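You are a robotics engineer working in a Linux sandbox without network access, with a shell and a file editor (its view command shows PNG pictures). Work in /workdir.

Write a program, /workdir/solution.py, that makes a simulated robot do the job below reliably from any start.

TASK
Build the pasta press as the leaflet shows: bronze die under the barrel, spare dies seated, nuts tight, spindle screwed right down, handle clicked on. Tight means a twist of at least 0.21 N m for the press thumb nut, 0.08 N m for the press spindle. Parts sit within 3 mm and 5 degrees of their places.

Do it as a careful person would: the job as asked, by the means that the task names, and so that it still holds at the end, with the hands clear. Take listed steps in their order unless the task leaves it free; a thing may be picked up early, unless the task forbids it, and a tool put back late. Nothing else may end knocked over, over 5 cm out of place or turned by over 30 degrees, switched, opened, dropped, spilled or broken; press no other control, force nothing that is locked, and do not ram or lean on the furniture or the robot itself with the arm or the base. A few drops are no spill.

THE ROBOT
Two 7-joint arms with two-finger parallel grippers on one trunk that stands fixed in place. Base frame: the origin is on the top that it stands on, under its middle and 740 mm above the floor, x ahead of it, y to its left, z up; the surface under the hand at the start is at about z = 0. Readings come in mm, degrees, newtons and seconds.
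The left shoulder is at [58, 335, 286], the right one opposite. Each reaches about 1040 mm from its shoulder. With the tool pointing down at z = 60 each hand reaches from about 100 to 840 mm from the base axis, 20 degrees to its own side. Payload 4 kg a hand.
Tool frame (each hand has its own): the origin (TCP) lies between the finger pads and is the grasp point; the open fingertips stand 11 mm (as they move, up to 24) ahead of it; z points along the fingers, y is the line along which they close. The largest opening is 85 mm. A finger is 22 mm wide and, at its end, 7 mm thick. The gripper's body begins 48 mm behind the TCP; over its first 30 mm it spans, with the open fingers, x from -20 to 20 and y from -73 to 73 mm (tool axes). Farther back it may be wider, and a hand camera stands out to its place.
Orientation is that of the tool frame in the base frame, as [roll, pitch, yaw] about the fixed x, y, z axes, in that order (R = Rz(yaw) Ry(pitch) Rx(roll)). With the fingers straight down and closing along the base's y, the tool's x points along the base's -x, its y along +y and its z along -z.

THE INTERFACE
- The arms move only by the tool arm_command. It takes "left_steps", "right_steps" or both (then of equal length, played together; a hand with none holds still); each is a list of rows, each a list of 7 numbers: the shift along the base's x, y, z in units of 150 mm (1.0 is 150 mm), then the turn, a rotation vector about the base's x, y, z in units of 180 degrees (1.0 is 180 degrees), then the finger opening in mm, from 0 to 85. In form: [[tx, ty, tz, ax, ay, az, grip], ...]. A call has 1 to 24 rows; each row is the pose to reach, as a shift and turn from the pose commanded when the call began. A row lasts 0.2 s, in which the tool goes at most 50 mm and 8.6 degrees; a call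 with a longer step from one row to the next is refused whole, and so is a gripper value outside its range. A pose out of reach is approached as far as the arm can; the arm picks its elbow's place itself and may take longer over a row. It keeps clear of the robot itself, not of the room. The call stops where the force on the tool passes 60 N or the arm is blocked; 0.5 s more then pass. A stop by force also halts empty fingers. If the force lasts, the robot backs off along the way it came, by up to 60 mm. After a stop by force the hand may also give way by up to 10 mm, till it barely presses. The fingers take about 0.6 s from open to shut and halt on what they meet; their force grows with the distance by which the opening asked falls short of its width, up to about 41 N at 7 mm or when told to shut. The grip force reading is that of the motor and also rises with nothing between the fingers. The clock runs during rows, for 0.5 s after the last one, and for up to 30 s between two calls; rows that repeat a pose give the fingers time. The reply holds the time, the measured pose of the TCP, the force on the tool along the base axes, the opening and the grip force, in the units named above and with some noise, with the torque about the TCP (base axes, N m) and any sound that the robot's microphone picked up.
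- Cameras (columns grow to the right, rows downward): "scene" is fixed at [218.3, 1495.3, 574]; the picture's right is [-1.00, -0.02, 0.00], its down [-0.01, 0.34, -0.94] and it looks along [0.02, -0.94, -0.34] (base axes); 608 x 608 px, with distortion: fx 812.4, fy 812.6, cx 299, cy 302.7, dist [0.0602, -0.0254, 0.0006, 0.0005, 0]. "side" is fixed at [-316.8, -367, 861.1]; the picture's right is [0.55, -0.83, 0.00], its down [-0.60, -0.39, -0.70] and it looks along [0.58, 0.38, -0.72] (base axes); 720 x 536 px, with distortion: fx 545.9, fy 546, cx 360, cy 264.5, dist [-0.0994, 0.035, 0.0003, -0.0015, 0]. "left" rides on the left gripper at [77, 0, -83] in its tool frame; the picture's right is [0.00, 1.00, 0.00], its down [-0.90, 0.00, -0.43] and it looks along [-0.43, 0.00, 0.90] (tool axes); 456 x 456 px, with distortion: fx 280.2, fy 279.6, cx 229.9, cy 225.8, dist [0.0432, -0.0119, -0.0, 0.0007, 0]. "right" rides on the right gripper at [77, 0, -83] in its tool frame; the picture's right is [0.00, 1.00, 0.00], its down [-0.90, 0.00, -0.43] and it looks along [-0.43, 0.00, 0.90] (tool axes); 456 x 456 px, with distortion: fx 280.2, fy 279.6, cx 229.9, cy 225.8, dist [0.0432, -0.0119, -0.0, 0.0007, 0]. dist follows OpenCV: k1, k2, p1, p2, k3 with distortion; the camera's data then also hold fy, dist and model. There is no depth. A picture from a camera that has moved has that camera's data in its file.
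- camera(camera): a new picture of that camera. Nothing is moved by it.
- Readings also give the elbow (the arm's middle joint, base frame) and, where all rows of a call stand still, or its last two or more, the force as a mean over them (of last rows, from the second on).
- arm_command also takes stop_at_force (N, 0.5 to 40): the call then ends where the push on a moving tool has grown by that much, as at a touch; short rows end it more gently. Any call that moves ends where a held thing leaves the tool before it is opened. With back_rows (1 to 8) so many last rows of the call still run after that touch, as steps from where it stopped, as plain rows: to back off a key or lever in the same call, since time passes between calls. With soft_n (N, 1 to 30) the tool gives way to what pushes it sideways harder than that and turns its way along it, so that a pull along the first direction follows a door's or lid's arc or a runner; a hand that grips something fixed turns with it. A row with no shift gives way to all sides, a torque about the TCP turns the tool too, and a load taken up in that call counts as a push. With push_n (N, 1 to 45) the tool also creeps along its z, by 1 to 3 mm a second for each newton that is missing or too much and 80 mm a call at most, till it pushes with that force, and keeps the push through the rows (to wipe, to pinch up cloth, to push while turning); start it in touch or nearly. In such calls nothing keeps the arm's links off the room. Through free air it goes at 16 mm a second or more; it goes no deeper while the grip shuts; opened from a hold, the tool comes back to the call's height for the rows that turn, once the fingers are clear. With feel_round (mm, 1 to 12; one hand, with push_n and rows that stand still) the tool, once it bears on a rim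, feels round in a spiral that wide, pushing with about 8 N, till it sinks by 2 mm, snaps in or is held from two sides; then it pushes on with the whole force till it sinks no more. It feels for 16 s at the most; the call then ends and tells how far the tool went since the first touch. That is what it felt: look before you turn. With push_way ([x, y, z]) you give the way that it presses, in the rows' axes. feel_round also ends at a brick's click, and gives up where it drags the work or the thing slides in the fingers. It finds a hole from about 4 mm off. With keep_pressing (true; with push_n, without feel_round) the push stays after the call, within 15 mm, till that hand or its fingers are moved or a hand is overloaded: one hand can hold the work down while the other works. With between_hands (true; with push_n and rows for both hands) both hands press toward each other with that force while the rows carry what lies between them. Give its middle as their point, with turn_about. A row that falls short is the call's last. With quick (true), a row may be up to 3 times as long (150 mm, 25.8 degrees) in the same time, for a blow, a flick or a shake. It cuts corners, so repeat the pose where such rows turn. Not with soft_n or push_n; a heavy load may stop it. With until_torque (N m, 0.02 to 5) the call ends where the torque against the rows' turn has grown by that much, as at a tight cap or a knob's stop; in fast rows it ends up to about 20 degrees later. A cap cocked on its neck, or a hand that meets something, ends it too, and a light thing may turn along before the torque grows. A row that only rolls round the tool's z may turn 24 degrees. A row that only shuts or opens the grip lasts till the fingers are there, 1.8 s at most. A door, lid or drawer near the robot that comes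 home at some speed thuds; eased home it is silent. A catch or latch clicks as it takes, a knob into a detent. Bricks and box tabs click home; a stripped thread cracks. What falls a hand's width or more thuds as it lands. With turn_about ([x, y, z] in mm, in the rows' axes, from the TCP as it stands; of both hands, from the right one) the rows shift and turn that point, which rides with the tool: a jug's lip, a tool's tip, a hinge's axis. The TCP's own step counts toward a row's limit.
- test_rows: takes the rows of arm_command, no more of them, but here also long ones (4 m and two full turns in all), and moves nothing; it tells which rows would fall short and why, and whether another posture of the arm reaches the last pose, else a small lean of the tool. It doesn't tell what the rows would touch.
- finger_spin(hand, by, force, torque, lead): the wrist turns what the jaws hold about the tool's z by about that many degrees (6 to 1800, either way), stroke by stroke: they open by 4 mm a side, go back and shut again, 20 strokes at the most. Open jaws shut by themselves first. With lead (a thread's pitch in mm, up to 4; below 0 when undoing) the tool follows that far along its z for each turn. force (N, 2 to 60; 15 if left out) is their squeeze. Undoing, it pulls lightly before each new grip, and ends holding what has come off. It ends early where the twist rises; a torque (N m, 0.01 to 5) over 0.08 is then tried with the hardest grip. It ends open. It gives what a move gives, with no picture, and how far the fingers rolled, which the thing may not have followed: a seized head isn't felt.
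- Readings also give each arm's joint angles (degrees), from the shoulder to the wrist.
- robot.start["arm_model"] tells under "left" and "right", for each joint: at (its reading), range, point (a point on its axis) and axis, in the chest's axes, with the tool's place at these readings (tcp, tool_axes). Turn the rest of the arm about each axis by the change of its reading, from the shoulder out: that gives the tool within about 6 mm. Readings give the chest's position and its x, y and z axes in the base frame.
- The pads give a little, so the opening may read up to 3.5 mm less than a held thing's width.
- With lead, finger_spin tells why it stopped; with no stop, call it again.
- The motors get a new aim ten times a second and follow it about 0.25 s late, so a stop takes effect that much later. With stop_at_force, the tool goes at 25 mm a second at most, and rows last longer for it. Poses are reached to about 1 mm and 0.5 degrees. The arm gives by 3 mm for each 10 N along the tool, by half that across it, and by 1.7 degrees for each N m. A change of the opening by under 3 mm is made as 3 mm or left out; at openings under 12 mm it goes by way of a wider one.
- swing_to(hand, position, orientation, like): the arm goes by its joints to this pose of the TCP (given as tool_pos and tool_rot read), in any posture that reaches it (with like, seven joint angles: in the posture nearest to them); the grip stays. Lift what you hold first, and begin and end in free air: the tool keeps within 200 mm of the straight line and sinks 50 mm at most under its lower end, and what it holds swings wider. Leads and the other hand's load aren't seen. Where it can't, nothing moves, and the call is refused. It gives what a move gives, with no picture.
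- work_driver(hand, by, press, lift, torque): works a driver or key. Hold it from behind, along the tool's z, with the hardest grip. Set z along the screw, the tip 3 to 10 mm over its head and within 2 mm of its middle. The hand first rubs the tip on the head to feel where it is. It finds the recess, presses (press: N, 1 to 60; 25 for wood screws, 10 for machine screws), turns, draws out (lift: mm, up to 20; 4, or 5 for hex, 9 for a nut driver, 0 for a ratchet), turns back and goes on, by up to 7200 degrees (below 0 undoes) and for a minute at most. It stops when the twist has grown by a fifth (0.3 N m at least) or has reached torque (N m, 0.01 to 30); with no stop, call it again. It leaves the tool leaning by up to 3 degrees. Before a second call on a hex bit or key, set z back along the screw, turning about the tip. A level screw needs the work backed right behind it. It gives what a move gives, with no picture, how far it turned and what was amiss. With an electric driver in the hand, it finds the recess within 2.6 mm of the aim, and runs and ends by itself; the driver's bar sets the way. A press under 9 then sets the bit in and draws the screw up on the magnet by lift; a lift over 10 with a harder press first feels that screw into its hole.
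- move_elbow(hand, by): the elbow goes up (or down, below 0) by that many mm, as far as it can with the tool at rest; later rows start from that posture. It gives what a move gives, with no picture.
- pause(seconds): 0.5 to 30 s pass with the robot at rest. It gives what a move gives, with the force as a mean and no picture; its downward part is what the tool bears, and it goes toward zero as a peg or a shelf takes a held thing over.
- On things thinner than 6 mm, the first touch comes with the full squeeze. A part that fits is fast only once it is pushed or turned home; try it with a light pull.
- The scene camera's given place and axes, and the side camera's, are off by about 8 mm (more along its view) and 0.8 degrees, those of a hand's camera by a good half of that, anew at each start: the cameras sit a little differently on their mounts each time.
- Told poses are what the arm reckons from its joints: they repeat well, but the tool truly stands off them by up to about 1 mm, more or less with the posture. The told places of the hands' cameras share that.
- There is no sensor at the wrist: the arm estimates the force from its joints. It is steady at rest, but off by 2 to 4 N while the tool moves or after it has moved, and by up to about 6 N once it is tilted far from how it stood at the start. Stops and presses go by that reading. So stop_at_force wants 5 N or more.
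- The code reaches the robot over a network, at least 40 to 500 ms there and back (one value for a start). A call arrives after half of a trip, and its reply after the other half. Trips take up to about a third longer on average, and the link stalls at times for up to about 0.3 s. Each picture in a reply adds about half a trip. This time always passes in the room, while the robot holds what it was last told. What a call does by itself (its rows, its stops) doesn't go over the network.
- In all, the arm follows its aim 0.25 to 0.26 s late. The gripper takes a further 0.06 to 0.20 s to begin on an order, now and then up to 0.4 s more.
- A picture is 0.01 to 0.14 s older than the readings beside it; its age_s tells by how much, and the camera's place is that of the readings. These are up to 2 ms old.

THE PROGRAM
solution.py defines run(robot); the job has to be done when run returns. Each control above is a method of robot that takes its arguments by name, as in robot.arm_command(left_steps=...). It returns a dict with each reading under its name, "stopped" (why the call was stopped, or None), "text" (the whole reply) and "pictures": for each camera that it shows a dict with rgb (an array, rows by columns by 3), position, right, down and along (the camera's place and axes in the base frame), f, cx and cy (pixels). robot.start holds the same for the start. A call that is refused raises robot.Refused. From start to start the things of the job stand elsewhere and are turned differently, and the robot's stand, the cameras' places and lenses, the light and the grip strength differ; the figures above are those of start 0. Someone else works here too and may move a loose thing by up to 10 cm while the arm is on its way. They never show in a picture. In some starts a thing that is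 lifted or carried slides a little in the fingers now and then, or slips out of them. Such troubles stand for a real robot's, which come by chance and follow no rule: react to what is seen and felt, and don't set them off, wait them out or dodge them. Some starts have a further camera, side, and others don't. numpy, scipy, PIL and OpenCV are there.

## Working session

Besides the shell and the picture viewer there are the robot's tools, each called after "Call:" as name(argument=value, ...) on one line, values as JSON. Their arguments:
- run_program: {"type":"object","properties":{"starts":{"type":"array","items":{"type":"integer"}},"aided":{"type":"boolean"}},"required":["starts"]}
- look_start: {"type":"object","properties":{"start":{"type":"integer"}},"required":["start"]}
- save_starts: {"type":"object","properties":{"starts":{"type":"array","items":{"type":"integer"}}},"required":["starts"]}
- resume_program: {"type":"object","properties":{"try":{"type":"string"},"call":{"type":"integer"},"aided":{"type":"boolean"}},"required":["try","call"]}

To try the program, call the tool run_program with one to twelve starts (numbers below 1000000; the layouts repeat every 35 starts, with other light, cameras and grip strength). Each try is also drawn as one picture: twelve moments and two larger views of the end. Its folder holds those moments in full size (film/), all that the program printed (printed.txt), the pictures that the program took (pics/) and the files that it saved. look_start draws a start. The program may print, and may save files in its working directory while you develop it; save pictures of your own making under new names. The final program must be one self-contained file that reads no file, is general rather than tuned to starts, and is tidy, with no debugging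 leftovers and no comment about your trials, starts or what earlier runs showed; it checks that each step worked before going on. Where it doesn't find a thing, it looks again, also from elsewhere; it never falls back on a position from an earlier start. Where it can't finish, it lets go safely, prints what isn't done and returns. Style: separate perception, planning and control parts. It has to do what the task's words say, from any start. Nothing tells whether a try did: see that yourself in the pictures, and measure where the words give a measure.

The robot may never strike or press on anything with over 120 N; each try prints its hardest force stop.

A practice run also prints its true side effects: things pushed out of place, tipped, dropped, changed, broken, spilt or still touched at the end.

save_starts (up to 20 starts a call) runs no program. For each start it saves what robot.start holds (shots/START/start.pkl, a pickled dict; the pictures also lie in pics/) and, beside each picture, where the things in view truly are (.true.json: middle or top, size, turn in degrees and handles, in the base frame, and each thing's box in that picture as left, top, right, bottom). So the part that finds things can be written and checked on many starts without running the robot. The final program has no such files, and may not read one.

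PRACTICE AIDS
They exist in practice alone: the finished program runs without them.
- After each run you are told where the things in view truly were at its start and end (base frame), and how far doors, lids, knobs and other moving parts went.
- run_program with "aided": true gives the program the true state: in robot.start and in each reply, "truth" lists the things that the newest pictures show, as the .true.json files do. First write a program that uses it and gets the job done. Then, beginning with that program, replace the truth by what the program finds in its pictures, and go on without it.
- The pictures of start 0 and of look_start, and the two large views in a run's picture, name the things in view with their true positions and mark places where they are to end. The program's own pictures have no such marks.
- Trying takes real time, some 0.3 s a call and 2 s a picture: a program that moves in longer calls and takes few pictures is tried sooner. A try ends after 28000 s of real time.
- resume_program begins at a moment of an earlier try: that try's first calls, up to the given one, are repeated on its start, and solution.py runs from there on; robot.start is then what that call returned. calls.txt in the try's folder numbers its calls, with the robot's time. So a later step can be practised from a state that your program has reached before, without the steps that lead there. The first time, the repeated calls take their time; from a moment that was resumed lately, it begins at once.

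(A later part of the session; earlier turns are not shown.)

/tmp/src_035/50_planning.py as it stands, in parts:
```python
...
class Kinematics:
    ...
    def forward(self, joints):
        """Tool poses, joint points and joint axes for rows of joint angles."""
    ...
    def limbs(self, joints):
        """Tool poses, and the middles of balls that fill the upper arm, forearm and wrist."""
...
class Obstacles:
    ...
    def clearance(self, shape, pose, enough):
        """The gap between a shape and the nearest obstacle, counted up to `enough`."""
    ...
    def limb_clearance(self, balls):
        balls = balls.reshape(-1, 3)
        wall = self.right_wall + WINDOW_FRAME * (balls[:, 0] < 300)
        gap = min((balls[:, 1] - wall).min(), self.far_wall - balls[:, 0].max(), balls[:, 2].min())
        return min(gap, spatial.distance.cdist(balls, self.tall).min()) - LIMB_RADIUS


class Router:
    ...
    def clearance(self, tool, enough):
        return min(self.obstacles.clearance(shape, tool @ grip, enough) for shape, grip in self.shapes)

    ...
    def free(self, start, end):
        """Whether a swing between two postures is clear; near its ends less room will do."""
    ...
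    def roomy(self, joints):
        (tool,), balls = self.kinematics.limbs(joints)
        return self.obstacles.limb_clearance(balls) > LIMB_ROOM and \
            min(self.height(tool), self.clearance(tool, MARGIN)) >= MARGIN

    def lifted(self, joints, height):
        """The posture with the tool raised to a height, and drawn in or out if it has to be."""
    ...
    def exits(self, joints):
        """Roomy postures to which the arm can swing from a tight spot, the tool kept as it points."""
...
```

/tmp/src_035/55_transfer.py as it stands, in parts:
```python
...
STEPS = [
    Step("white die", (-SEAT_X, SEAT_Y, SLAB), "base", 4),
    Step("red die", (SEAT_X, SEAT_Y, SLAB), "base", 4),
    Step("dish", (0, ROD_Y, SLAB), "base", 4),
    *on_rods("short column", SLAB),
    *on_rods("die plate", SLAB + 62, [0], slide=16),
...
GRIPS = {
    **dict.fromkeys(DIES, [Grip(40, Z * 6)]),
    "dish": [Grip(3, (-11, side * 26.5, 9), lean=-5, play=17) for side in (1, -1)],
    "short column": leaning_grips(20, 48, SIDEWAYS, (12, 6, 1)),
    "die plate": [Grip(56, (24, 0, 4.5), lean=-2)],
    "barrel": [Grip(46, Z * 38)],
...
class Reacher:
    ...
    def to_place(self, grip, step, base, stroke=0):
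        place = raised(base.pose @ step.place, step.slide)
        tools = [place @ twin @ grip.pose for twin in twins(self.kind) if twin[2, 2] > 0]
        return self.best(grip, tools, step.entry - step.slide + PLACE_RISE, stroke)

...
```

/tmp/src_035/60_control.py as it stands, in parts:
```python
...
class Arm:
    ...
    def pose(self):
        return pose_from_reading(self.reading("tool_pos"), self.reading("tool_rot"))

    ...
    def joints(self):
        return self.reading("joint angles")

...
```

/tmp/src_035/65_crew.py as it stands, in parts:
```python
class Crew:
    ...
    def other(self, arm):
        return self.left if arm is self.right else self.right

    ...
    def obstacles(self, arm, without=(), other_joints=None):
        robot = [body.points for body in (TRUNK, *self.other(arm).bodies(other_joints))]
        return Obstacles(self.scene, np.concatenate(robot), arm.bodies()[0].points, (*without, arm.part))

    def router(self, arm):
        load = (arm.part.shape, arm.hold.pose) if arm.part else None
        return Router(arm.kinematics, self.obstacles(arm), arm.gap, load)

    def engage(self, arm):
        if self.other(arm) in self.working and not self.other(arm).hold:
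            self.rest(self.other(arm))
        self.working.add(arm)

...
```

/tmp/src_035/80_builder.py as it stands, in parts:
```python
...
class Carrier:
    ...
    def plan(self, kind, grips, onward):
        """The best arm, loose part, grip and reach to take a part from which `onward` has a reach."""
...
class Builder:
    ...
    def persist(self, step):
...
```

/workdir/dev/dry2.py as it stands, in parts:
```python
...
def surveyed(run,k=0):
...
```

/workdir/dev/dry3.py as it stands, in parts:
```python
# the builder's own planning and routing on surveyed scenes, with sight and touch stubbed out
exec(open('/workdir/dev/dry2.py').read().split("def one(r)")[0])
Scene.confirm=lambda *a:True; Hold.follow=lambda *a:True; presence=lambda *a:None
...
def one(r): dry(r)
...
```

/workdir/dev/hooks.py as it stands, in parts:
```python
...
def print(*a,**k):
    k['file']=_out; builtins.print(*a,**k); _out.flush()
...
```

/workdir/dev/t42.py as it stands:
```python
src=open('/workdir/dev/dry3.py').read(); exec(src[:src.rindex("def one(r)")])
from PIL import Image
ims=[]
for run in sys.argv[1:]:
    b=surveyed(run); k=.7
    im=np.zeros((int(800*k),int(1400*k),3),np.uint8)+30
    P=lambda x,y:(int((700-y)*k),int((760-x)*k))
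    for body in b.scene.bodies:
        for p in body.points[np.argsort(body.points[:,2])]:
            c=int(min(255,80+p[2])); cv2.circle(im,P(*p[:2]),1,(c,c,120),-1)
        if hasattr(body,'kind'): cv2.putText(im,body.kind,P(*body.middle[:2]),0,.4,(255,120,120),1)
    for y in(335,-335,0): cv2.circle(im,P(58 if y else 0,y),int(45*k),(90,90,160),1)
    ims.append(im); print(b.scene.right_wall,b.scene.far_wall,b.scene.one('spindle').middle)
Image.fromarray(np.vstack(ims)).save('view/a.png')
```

```bash
cd /workdir && cat dev/ends.py && python3 dev/ends.py 036 && tail -40 runs/036_start132/calls.txt | cut -c1-260; cat src/60_control.py
```

```text
# first and last film frames of runs, blended in colour channels, to show what has moved
import sys,glob,numpy as np
from PIL import Image,ImageDraw
runs=sorted(r for p in sys.argv[1:] for r in glob.glob('/workdir/runs/'+p+'*'))
n=7; w,h=228,365
W=Image.new('RGB',(n*w,h*((len(runs)+n-1)//n)))
for i,r in enumerate(runs):
    fs=sorted(glob.glob(r+'/film/*.png'))
    if not fs: continue
    a,b=(np.array(Image.open(f).convert('L')).astype(float) for f in (fs[0],fs[-1]))
    cols=np.where(a.mean(0)>3)[0]; rows=np.where(a.mean(1)>3)[0]
    im=(255*(np.dstack([a,b,b])/255)**.6).astype(np.uint8)[rows[0]:rows[-1],cols[0]:cols[-1]]
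    im=Image.fromarray(im).resize((w,h)); ImageDraw.Draw(im).text((3,3),r.split('/')[-1],fill=(255,255,0)); W.paste(im,(i%n*w,i//n*h))
W.save('/workdir/view/a.png')
585 1212.0 s camera
586 1216.9 s swing_to
587 1218.1 s pause
588 1218.3 s camera
589 1221.2 s arm_command
590 1235.6 s arm_command
591 1243.8 s swing_to
592 1245.0 s pause
593 1245.2 s camera
594 1249.9 s swing_to
595 1251.1 s pause
596 1251.3 s camera
597 1256.0 s swing_to
598 1257.2 s pause
599 1257.5 s camera
600 1260.4 s arm_command
601 1274.5 s arm_command
602 1282.7 s swing_to
603 1283.9 s pause
604 1284.1 s camera
605 1288.8 s swing_to
606 1290.0 s pause
607 1290.2 s camera
608 1294.9 s swing_to
609 1296.1 s pause
610 1296.3 s camera
611 1299.3 s arm_command
612 1314.4 s arm_command
613 1322.5 s swing_to
614 1323.8 s pause
615 1324.0 s camera
616 1328.7 s swing_to
617 1329.9 s pause
618 1330.1 s camera
619 1334.8 s swing_to
620 1336.0 s pause
621 1336.2 s camera
622 1339.3 s arm_command
623 1353.2 s arm_command
624 1357.7 s swing_to


# ======================================================================================
# Control: the arms
# ======================================================================================

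class Trouble(Exception):
    """A step that did not work out."""


class Refusal(Trouble):
    """A call that the robot refused."""


def pose_from_reading(position, angles):
    pose = shift(*position)
    pose[:3, :3] = Rotation.from_euler("xyz", angles, degrees=True).as_matrix()
    return pose


OVERTRAVEL = 7.0     # beyond an expected touch, so that the arm's give builds up a clear force


def floats(values):
    return [float(value) for value in values]


class Link:
    """The robot, with its newest readings and the number of things that were heard to snap on."""

    def __init__(self, robot):
        self.robot = robot
        self.readings = dict(robot.start)
        self.snaps = 0

    def call(self, control, **arguments):
        try:
            reply = getattr(self.robot, control)(**arguments)
        except self.robot.Refused as refusal:
            raise Refusal(f"{control} was refused: {refusal}") from refusal
        self.readings.update(reply)
        heard = " ".join(line for line in reply["text"].splitlines() if line.startswith("heard"))
        self.snaps += ("snap" in heard or "click" in heard) - ("pop" in heard)
        return reply


class Arm:
    """One arm: its readings, its commanded pose (`aim`) and the moves that it can make."""

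    def __init__(self, link, name):
        self.link, self.name = link, name
        start = link.robot.start
        chest = shift(*start["chest position"])
        chest[:3, :3] = Rotation.from_matrix(np.array(start["chest axes"]).T).as_matrix()
        self.kinematics = Kinematics(start["arm_model"][name], chest)
        self.aim = self.pose
        self.opening = min(85.0, self.gap)
        self.mount = Mount(start["pictures"][name])
        self.camera = inverse(self.pose) @ View(start["pictures"][name], self.mount, []).told
        self.home = None        # the posture in which it rests
        self.lift = 0.0         # how far its hand is then lifted from hanging down
        self.reach = None       # the way straight down that the hand is on
        self.grasp = None       # the grip that the fingers are set for
        self.hold = None        # what they hold, and how
        self.source = None      # the reach by which they took it, and its pose there

    @property
    def part(self):
        return self.hold and self.hold.part

    def reading(self, name):
        return np.array(self.link.readings[f"{self.name}_{name}"], float)

    @property
    def pose(self):
        return pose_from_reading(self.reading("tool_pos"), self.reading("tool_rot"))

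    @property
    def joints(self):
        return self.reading("joint angles")

    @property
    def gap(self):
        return float(self.reading("finger_gap"))

    @property
    def holding(self):
        """Whether the fingers are shut on something as wide as their grip."""
        return self.opening == 0 and max(0.8, self.grasp.width - 5) < self.gap < self.grasp.width + 4

    def bodies(self, joints=None):
        """The foot, the limbs and the hand, now or in another posture."""
        tool = self.pose if joints is None else self.kinematics.forward(joints)[0][0]
        return self.kinematics.bodies(self.joints if joints is None else joints) + \
            [Body(hand(self.gap).whole, tool)]

    def rows(self, poses):
        return [floats([*(pose[:3, 3] - self.aim[:3, 3]) / 150,
                        *turn_of(pose @ inverse(self.aim)) / 180, self.opening]) for pose in poses]

    def check_hold(self):
        if self.hold and not self.holding:
            raise Trouble(f"the {self.part.kind} has slipped out of the fingers")

    def run(self, poses, **options):
        """Go through poses, a row each; the last reply tells whether that was stopped."""
        for first in range(0, len(poses), 24):
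            batch = poses[first:first + 24]
            reply = self.link.call("arm_command", **{f"{self.name}_steps": self.rows(batch)}, **options)
            self.aim = batch[-1]
            if reply["stopped"] or "push_n" in options or not alike(self.aim, self.pose, 8, 3):
                self.aim = self.pose
            self.check_hold()
            if reply["stopped"]:
                break
        return reply

    def move(self, goal, step=30.0, **options):
        return self.run(straight(self.aim, goal, step, 7.5), **options)

    def roll(self, angle):
        """Roll about the tool's z."""
        self.run(straight(self.aim, self.aim @ turn(Z * angle), angle=22))

    def settle(self, goal, within=0.3):
        """Go to a pose and make up for what the arm stands off it."""
        self.move(goal, step=15)
        for _ in range(3):
            pose = self.pose
            if alike(goal, pose, within, within / 2):
                return
            self.move(goal @ inverse(pose) @ self.aim)
        if not alike(goal, self.pose, 2, 2):
            raise Trouble(f"the {self.name} hand doesn't get to its pose")

    def lower(self, depths, back=Z):
        """Go straight down, a row for each depth; tells whether something was met on the way.

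        The force reading wanders, so a stop well before the end counts only if it comes again.
        """
        poses, last = [moved(self.aim, -back * depth) for depth in depths], np.inf
        while self.run(poses, stop_at_force=6)["stopped"]:
            left = [back @ (self.pose - pose)[:3, 3] for pose in poses]
            if left[-1] < OVERTRAVEL + 3 or left[-1] > last - 2:
                return True
            print("    early stop", round(left[-1], 1))  # dev
            poses, last = [pose for pose, ahead in zip(poses, left) if ahead > 0.5], left[-1]
        return False

    def push(self, force, rows=8, **options):
        self.run([self.aim] * rows, push_n=force, push_way=[0, 0, -1], **options)

    def spin(self, angle, fastening):
        """One stroke of screwing: how far the fingers rolled, and whether the torque was reached."""
        reply = self.link.call("finger_spin", hand=self.name, by=float(angle),
                               torque=fastening.torque, lead=fastening.pitch * float(np.sign(angle)))
        self.aim = self.pose
        return abs(reply["fingers rolled"]), "torque asked" in (reply["stopped"] or "")

    def grip(self, opening):
        self.opening = float(np.clip(opening, 0, 85))
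        return self.run([self.aim])

    def swing(self, joints, goal=None, splits=2):
        """Go by the joints to a posture, in parts if need be; False if the arm refuses to."""
        goal = self.kinematics.forward(joints)[0][0] if goal is None else goal
        with warnings.catch_warnings():
            warnings.filterwarnings("ignore", "Gimbal lock")
            angles = Rotation.from_matrix(goal[:3, :3]).as_euler("xyz", degrees=True)
        try:
            reply = self.link.call("swing_to", hand=self.name, position=floats(goal[:3, 3]),
                                   orientation=floats(angles), like=floats(joints))
        except Refusal:
            return splits > 0 and self.swing((self.joints + joints) / 2, None, splits - 1) and \
                self.swing(joints, goal, splits - 1)
        self.aim = goal if distance(goal, self.pose) < 3 else self.pose
        self.check_hold()
        if reply["stopped"]:
            raise Trouble(f"the {self.name} arm was stopped on its way: {reply['stopped']}")
        return True
```

View /workdir/view/a.png

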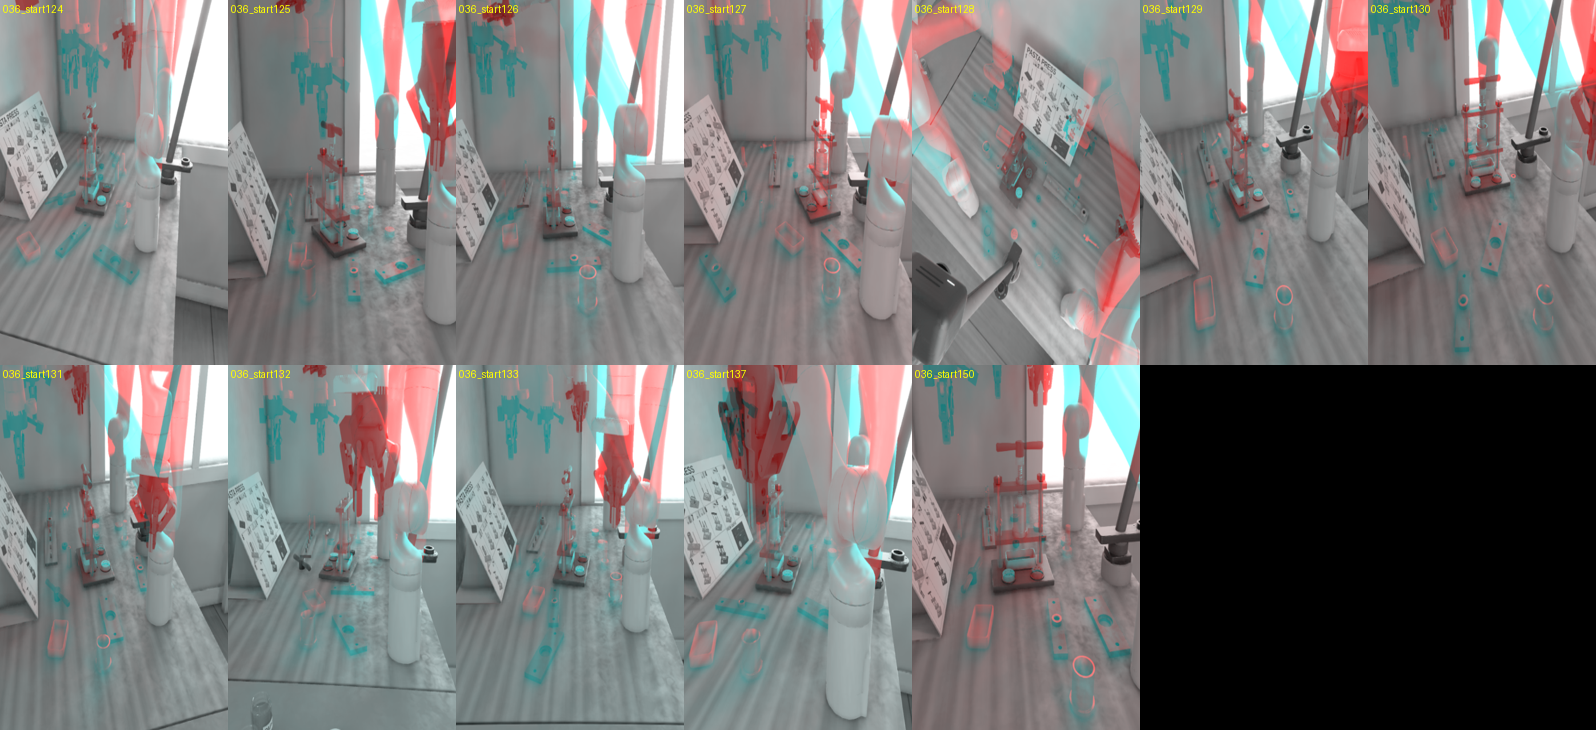

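View /workdir/runs/036_start132/film.png

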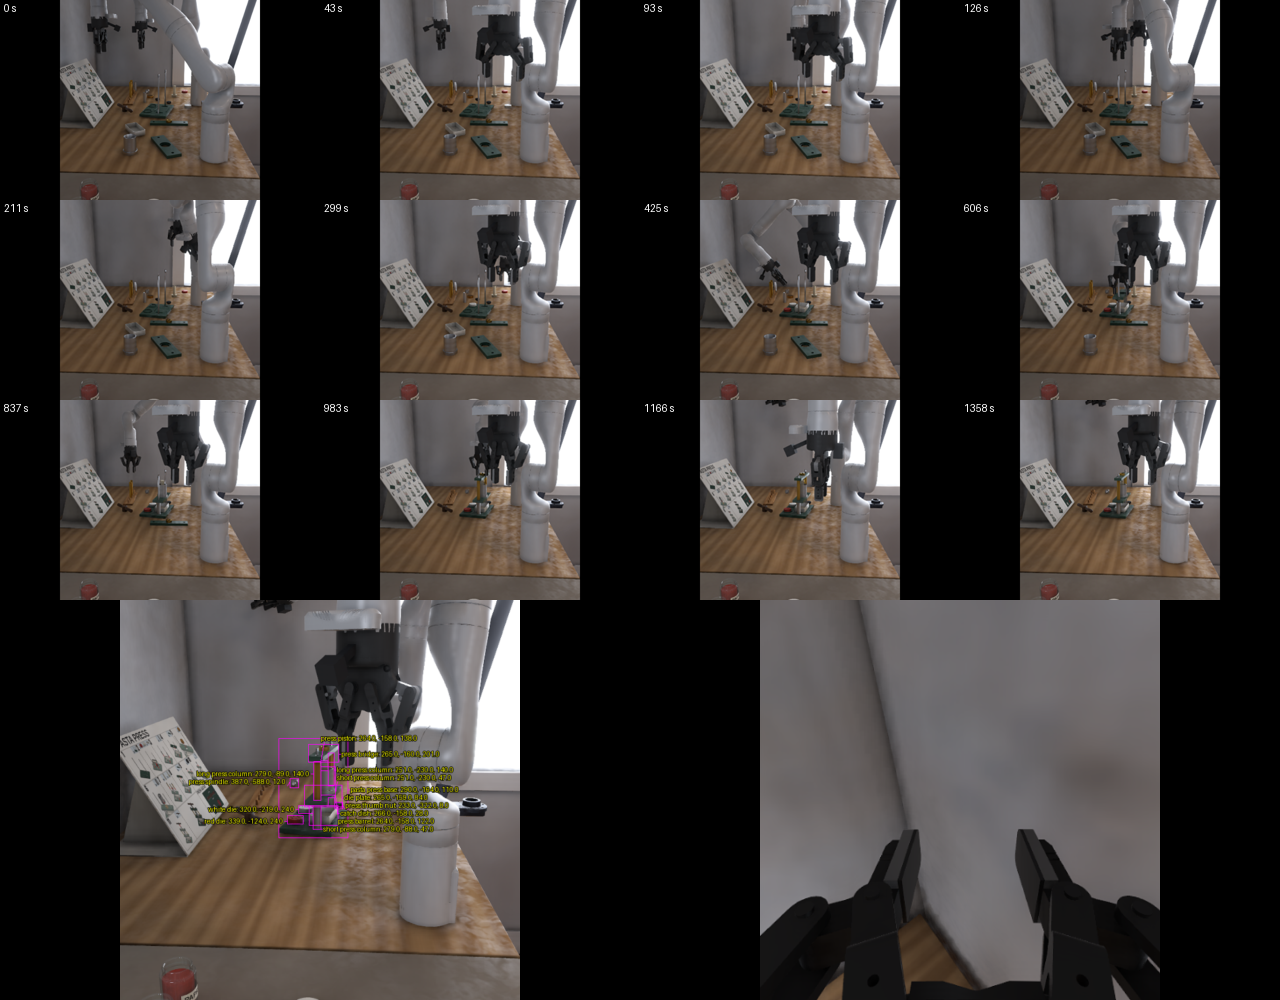

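```bash
cd /workdir && python3 dev/t45.py 036_start132 036_start124 036_start128 036_start130 && python3 dev/dry3.py 036_start132 036_start124 036_start128 036_start130
```

```text
multiprocessing.pool.RemoteTraceback: 
"""
Traceback (most recent call last):
  File "/workdir/dev/t45.py", line 12, in f
    with contextlib.redirect_stdout(io.StringIO()): b,views=survey(run,True)
                                                            ~~~~~~^^^^^^^^^^
  File "<string>", line 17, in survey
  File "<string>", line 5, in __init__
  File "<string>", line 6, in start_of
FileNotFoundError: [Errno 2] No such file or directory: '/workdir/shots/132/start.pkl'
"""

The above exception was the direct cause of the following exception:

Traceback (most recent call last):
  File "/workdir/dev/t45.py", line 26, in <module>
    with Pool(2,maxtasksperchild=1) as P: P.map(f,sys.argv[1:],1)
                                          ~~~~~^^^^^^^^^^^^^^^^^^
FileNotFoundError: [Errno 2] No such file or directory: '/workdir/shots/132/start.pkl'
```

Call:
save_starts(starts=[124,125,126,127,128,129,130,131,132,133,137,150])

```text
shots/124: start.pkl, pics/000_scene.true.json, pics/000_right.true.json, pics/000_left.true.json, pics/000_side.true.json
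shots/125: start.pkl, pics/000_scene.true.json, pics/000_right.true.json, pics/000_left.true.json, pics/000_side.true.json
shots/126: start.pkl, pics/000_scene.true.json, pics/000_right.true.json, pics/000_left.true.json, pics/000_side.true.json
shots/127: start.pkl, pics/000_scene.true.json, pics/000_right.true.json, pics/000_left.true.json, pics/000_side.true.json
shots/128: start.pkl, pics/000_scene.true.json, pics/000_right.true.json, pics/000_left.true.json, pics/000_side.true.json
shots/129: start.pkl, pics/000_scene.true.json, pics/000_right.true.json, pics/000_left.true.json, pics/000_side.true.json
shots/130: start.pkl, pics/000_scene.true.json, pics/000_right.true.json, pics/000_left.true.json, pics/000_side.true.json
shots/131: start.pkl, pics/000_scene.true.json, pics/000_right.true.json, pics/000_left.true.json, pics/000_side.true.json
shots/132: start.pkl, pics/000_scene.true.json, pics/000_right.true.json, pics/000_left.true.json, pics/000_side.true.json
shots/133: start.pkl, pics/000_scene.true.json, pics/000_right.true.json, pics/000_left.true.json, pics/000_side.true.json
shots/137: start.pkl, pics/000_scene.true.json, pics/000_right.true.json, pics/000_left.true.json, pics/000_side.true.json
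shots/150: start.pkl, pics/000_scene.true.json, pics/000_right.true.json, pics/000_left.true.json, pics/000_side.true.json
```

```bash
cd /workdir && python3 dev/t45.py 036_start132 036_start124 036_start128 036_start130 && python3 dev/dry3.py 036_start132 036_start124 036_start128 036_start130; python3 dev/t42.py 036_start132 036_start128
```

```text
036_start124 [] [] [(0.32, 'spindle', [769.0, -262.0, 16.0]), (0.23, 'piston', [173.0, 165.0, 38.0])]
036_start132 [] [] [(0.31, 'dish', [-55.0, -691.0, 12.0]), (0.27, 'piston', [124.0, -255.0, 38.0])]
036_start130 [] [] [(0.47, 'spindle', [716.0, 375.0, 16.0]), (0.35, 'piston', [214.0, -149.0, 38.0])]
036_start128 [] [] [(0.29, 'short column', [685.0, -102.0, 31.0]), (0.25, 'piston', [316.0, -319.0, 14.0])]
036_start124 25s ^ die_plate []
036_start128 40s ^ barrel handle []
036_start130 31s []
036_start132 160s white_die ^ piston ['nut: the left arm finds no way', 'nut: the left arm finds no way', 'nut: the left arm finds no way', 'nut: the left arm finds no way']
-797.0 775.0 [ 387.83778188 -587.6996156    12.        ]
-487.0 710.0 [ 321.12315135 -326.95439745   12.        ]
```

View /workdir/view/a.png

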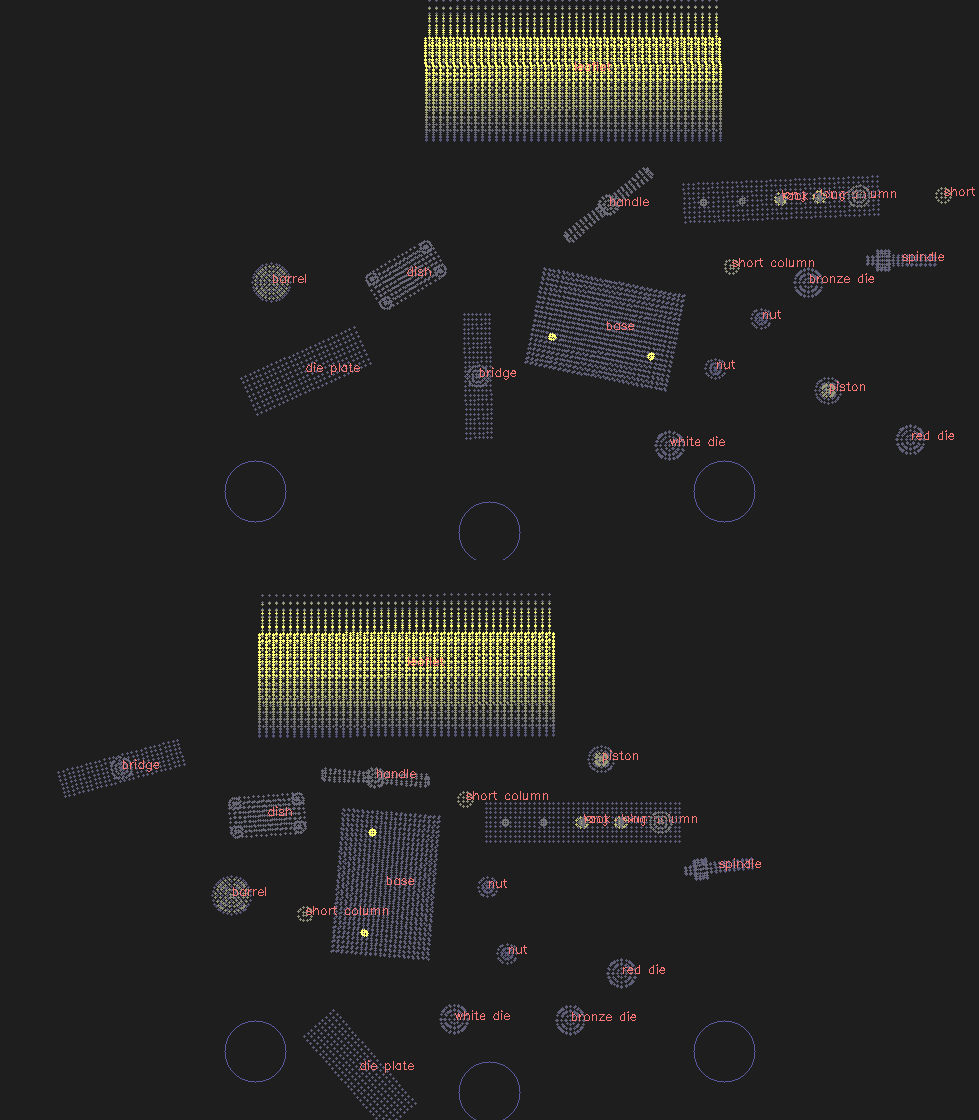

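```bash
cd /workdir && cat > dev/t46.py <<'E'
src=open('/workdir/dev/dry3.py').read(); exec(src[:src.rindex("def one(r)")])
b=surveyed(sys.argv[1]); k=int(sys.argv[2])
with contextlib.redirect_stdout(io.StringIO()):
    for st in STEPS[:k]: b.persist(st)
st=STEPS[k]; c=b.carrier
arm,part,grip,reach=c.plan(st.kind,GRIPS[st.kind],c.to_place(st))
b.crew.engage(arm); arm.grip(grip.opening)
print(arm.name,part.middle,reach.top[:3,3],reach.top is reach.hover,arm.joints.round(),'other',b.crew.other(arm).pose[:3,3],b.crew.other(arm).joints.round())
R=b.crew.router(arm)
print('goal',R.clearance(reach.top,50),R.obstacles.limb_clearance(arm.kinematics.limbs(reach.posture)[1]))
for h in (120,160,200,290,370):
    j=R.lifted(reach.posture,h); print(h,None if j is None else (arm.kinematics.forward(j)[0][0,:3,3].round(),R.roomy(j),R.free(j,reach.posture)))
print([arm.kinematics.forward(j)[0][0,:3,3].round() for j in R.exits(reach.posture)])
E
python3 dev/t46.py 036_start132 12
```

```text
  plan left 35.0 cost 0.0 [ 75.  62.   0.  43.   0.  75. -90.]
left [ 233.04531646 -322.07775991    7.5       ] [ 233.04531646 -322.07775991   96.63729981] False [-60. -10.  -0. 111.  -0.  79.   0.] other [ 502.72233431 -701.93089795  593.11923899] [-40.  -5.   0. 100.  -2.   9.   2.]
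goal 21.30676473414547 52.64303099531048
120 (array([ 233., -322.,  120.]), np.False_, True)
160 (array([ 233., -322.,  160.]), np.False_, False)
200 (array([ 233., -322.,  200.]), True, False)
290 (array([ 221., -274.,  290.]), True, False)
370 (array([ 206., -216.,  370.]), True, False)
[]
```

```bash
cd /workdir && cat dev/pics.py; ls runs/036_start124/pics/*.png | sed 's/.*\///' | sort -n | tr '\n' ' ' | cut -c1-1200
```

```text
import sys,glob,numpy as np
from PIL import Image,ImageDraw
run=sys.argv[1]; lo,hi=int(sys.argv[2]),int(sys.argv[3]); n=int(sys.argv[4]); S=int(sys.argv[5])
fs=sorted([f for f in glob.glob(f'/workdir/runs/{run}/pics/*.png') if lo<=int(f.split('/')[-1].split('_')[0])<=hi],key=lambda f:int(f.split('/')[-1].split('_')[0]))
W=Image.new('RGB',(n*S,S*((len(fs)+n-1)//n)))
for i,f in enumerate(fs):
    im=Image.open(f).convert('RGB').resize((S,S)); ImageDraw.Draw(im).text((3,3),f.split('/')[-1],fill=(255,255,0)); W.paste(im,(i%n*S,i//n*S))
W.save('/workdir/view/a.png')
000_left.png 000_right.png 000_scene.png 000_side.png 006_left.png 009_left.png 013_left.png 016_left.png 021_right.png 025_right.png 029_right.png 032_right.png 036_right.png 040_right.png 044_right.png 048_right.png 054_left.png 058_left.png 062_left.png 066_left.png 075_right.png 086_right.png 092_right.png 104_right.png 115_left.png 126_left.png 131_left.png 143_left.png 150_left.png 161_left.png 168_left.png 181_left.png 184_left.png 188_left.png 193_left.png 204_left.png 210_left.png 222_left.png 230_left.png 240_left.png 247_left.png 261_left.png 267_left.png 278_left.png 285_left.png 296_left.png 299_left.png 302_left.png 308_left.png 318_left.png 323_left.png 330_left.png 343_left.png 352_left.png 362_left.png 377_left.png 387_left.png 393_left.png 407_left.png 413_left.png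 423_left.png 431_left.png 442_left.png 451_right.png 462_right.png 468_right.png 479_right.png 489_left.png 499_left.png 506_left.png 516_left.png 522_left.png 532_left.png 537_left.png 550_left.png 556_left.png 566_left.png 571_left.png 584_left.png 590_left.png 600_left.png 606_left.png 621_left.png 628_left.png 635_left.png 641_left.png 653_left.png 659_left.png 738_left.png 749_left.png 755_left.png
```

```bash
cd /workdir && python3 dev/pics.py 036_start124 150 345 6 260; sed -n 150,182p runs/036_start124/calls.txt | tr '\n' ';'; echo; sed -n 267,297p runs/036_start124/calls.txt | tr '\n' ';'
```

```text
150 331.5 s swing_to;151 332.6 s pause;152 332.6 s camera;153 337.1 s swing_to;154 338.1 s pause;155 338.2 s camera;156 342.6 s swing_to;157 343.7 s pause;158 343.7 s camera;159 346.0 s arm_command;160 351.1 s swing_to;161 351.9 s arm_command;162 352.9 s pause;163 353.0 s camera;164 353.9 s arm_command;165 357.0 s arm_command;166 357.8 s arm_command;167 358.6 s arm_command;168 359.3 s arm_command;169 360.1 s arm_command;170 361.8 s arm_command;171 362.8 s arm_command;172 363.9 s pause;173 363.9 s camera;174 365.8 s arm_command;175 368.8 s swing_to;176 376.7 s swing_to;177 379.6 s arm_command;178 380.7 s pause;179 380.8 s camera;180 382.1 s arm_command;181 383.9 s arm_command;182 384.7 s arm_command;
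267 527.6 s swing_to;268 528.3 s arm_command;269 529.4 s pause;270 529.4 s camera;271 530.3 s arm_command;272 533.4 s arm_command;273 534.2 s arm_command;274 535.0 s arm_command;275 535.7 s arm_command;276 536.5 s arm_command;277 538.3 s arm_command;278 539.4 s arm_command;279 540.5 s pause;280 540.5 s camera;281 542.4 s arm_command;282 545.6 s swing_to;283 546.4 s arm_command;284 547.5 s pause;285 547.5 s camera;286 548.7 s arm_command;287 552.6 s swing_to;288 556.2 s swing_to;289 557.0 s arm_command;290 558.0 s pause;291 558.1 s camera;292 559.4 s arm_command;293 561.1 s arm_command;294 561.9 s arm_command;295 565.5 s arm_command;296 566.6 s arm_command;297 575.2 s arm_command;
```

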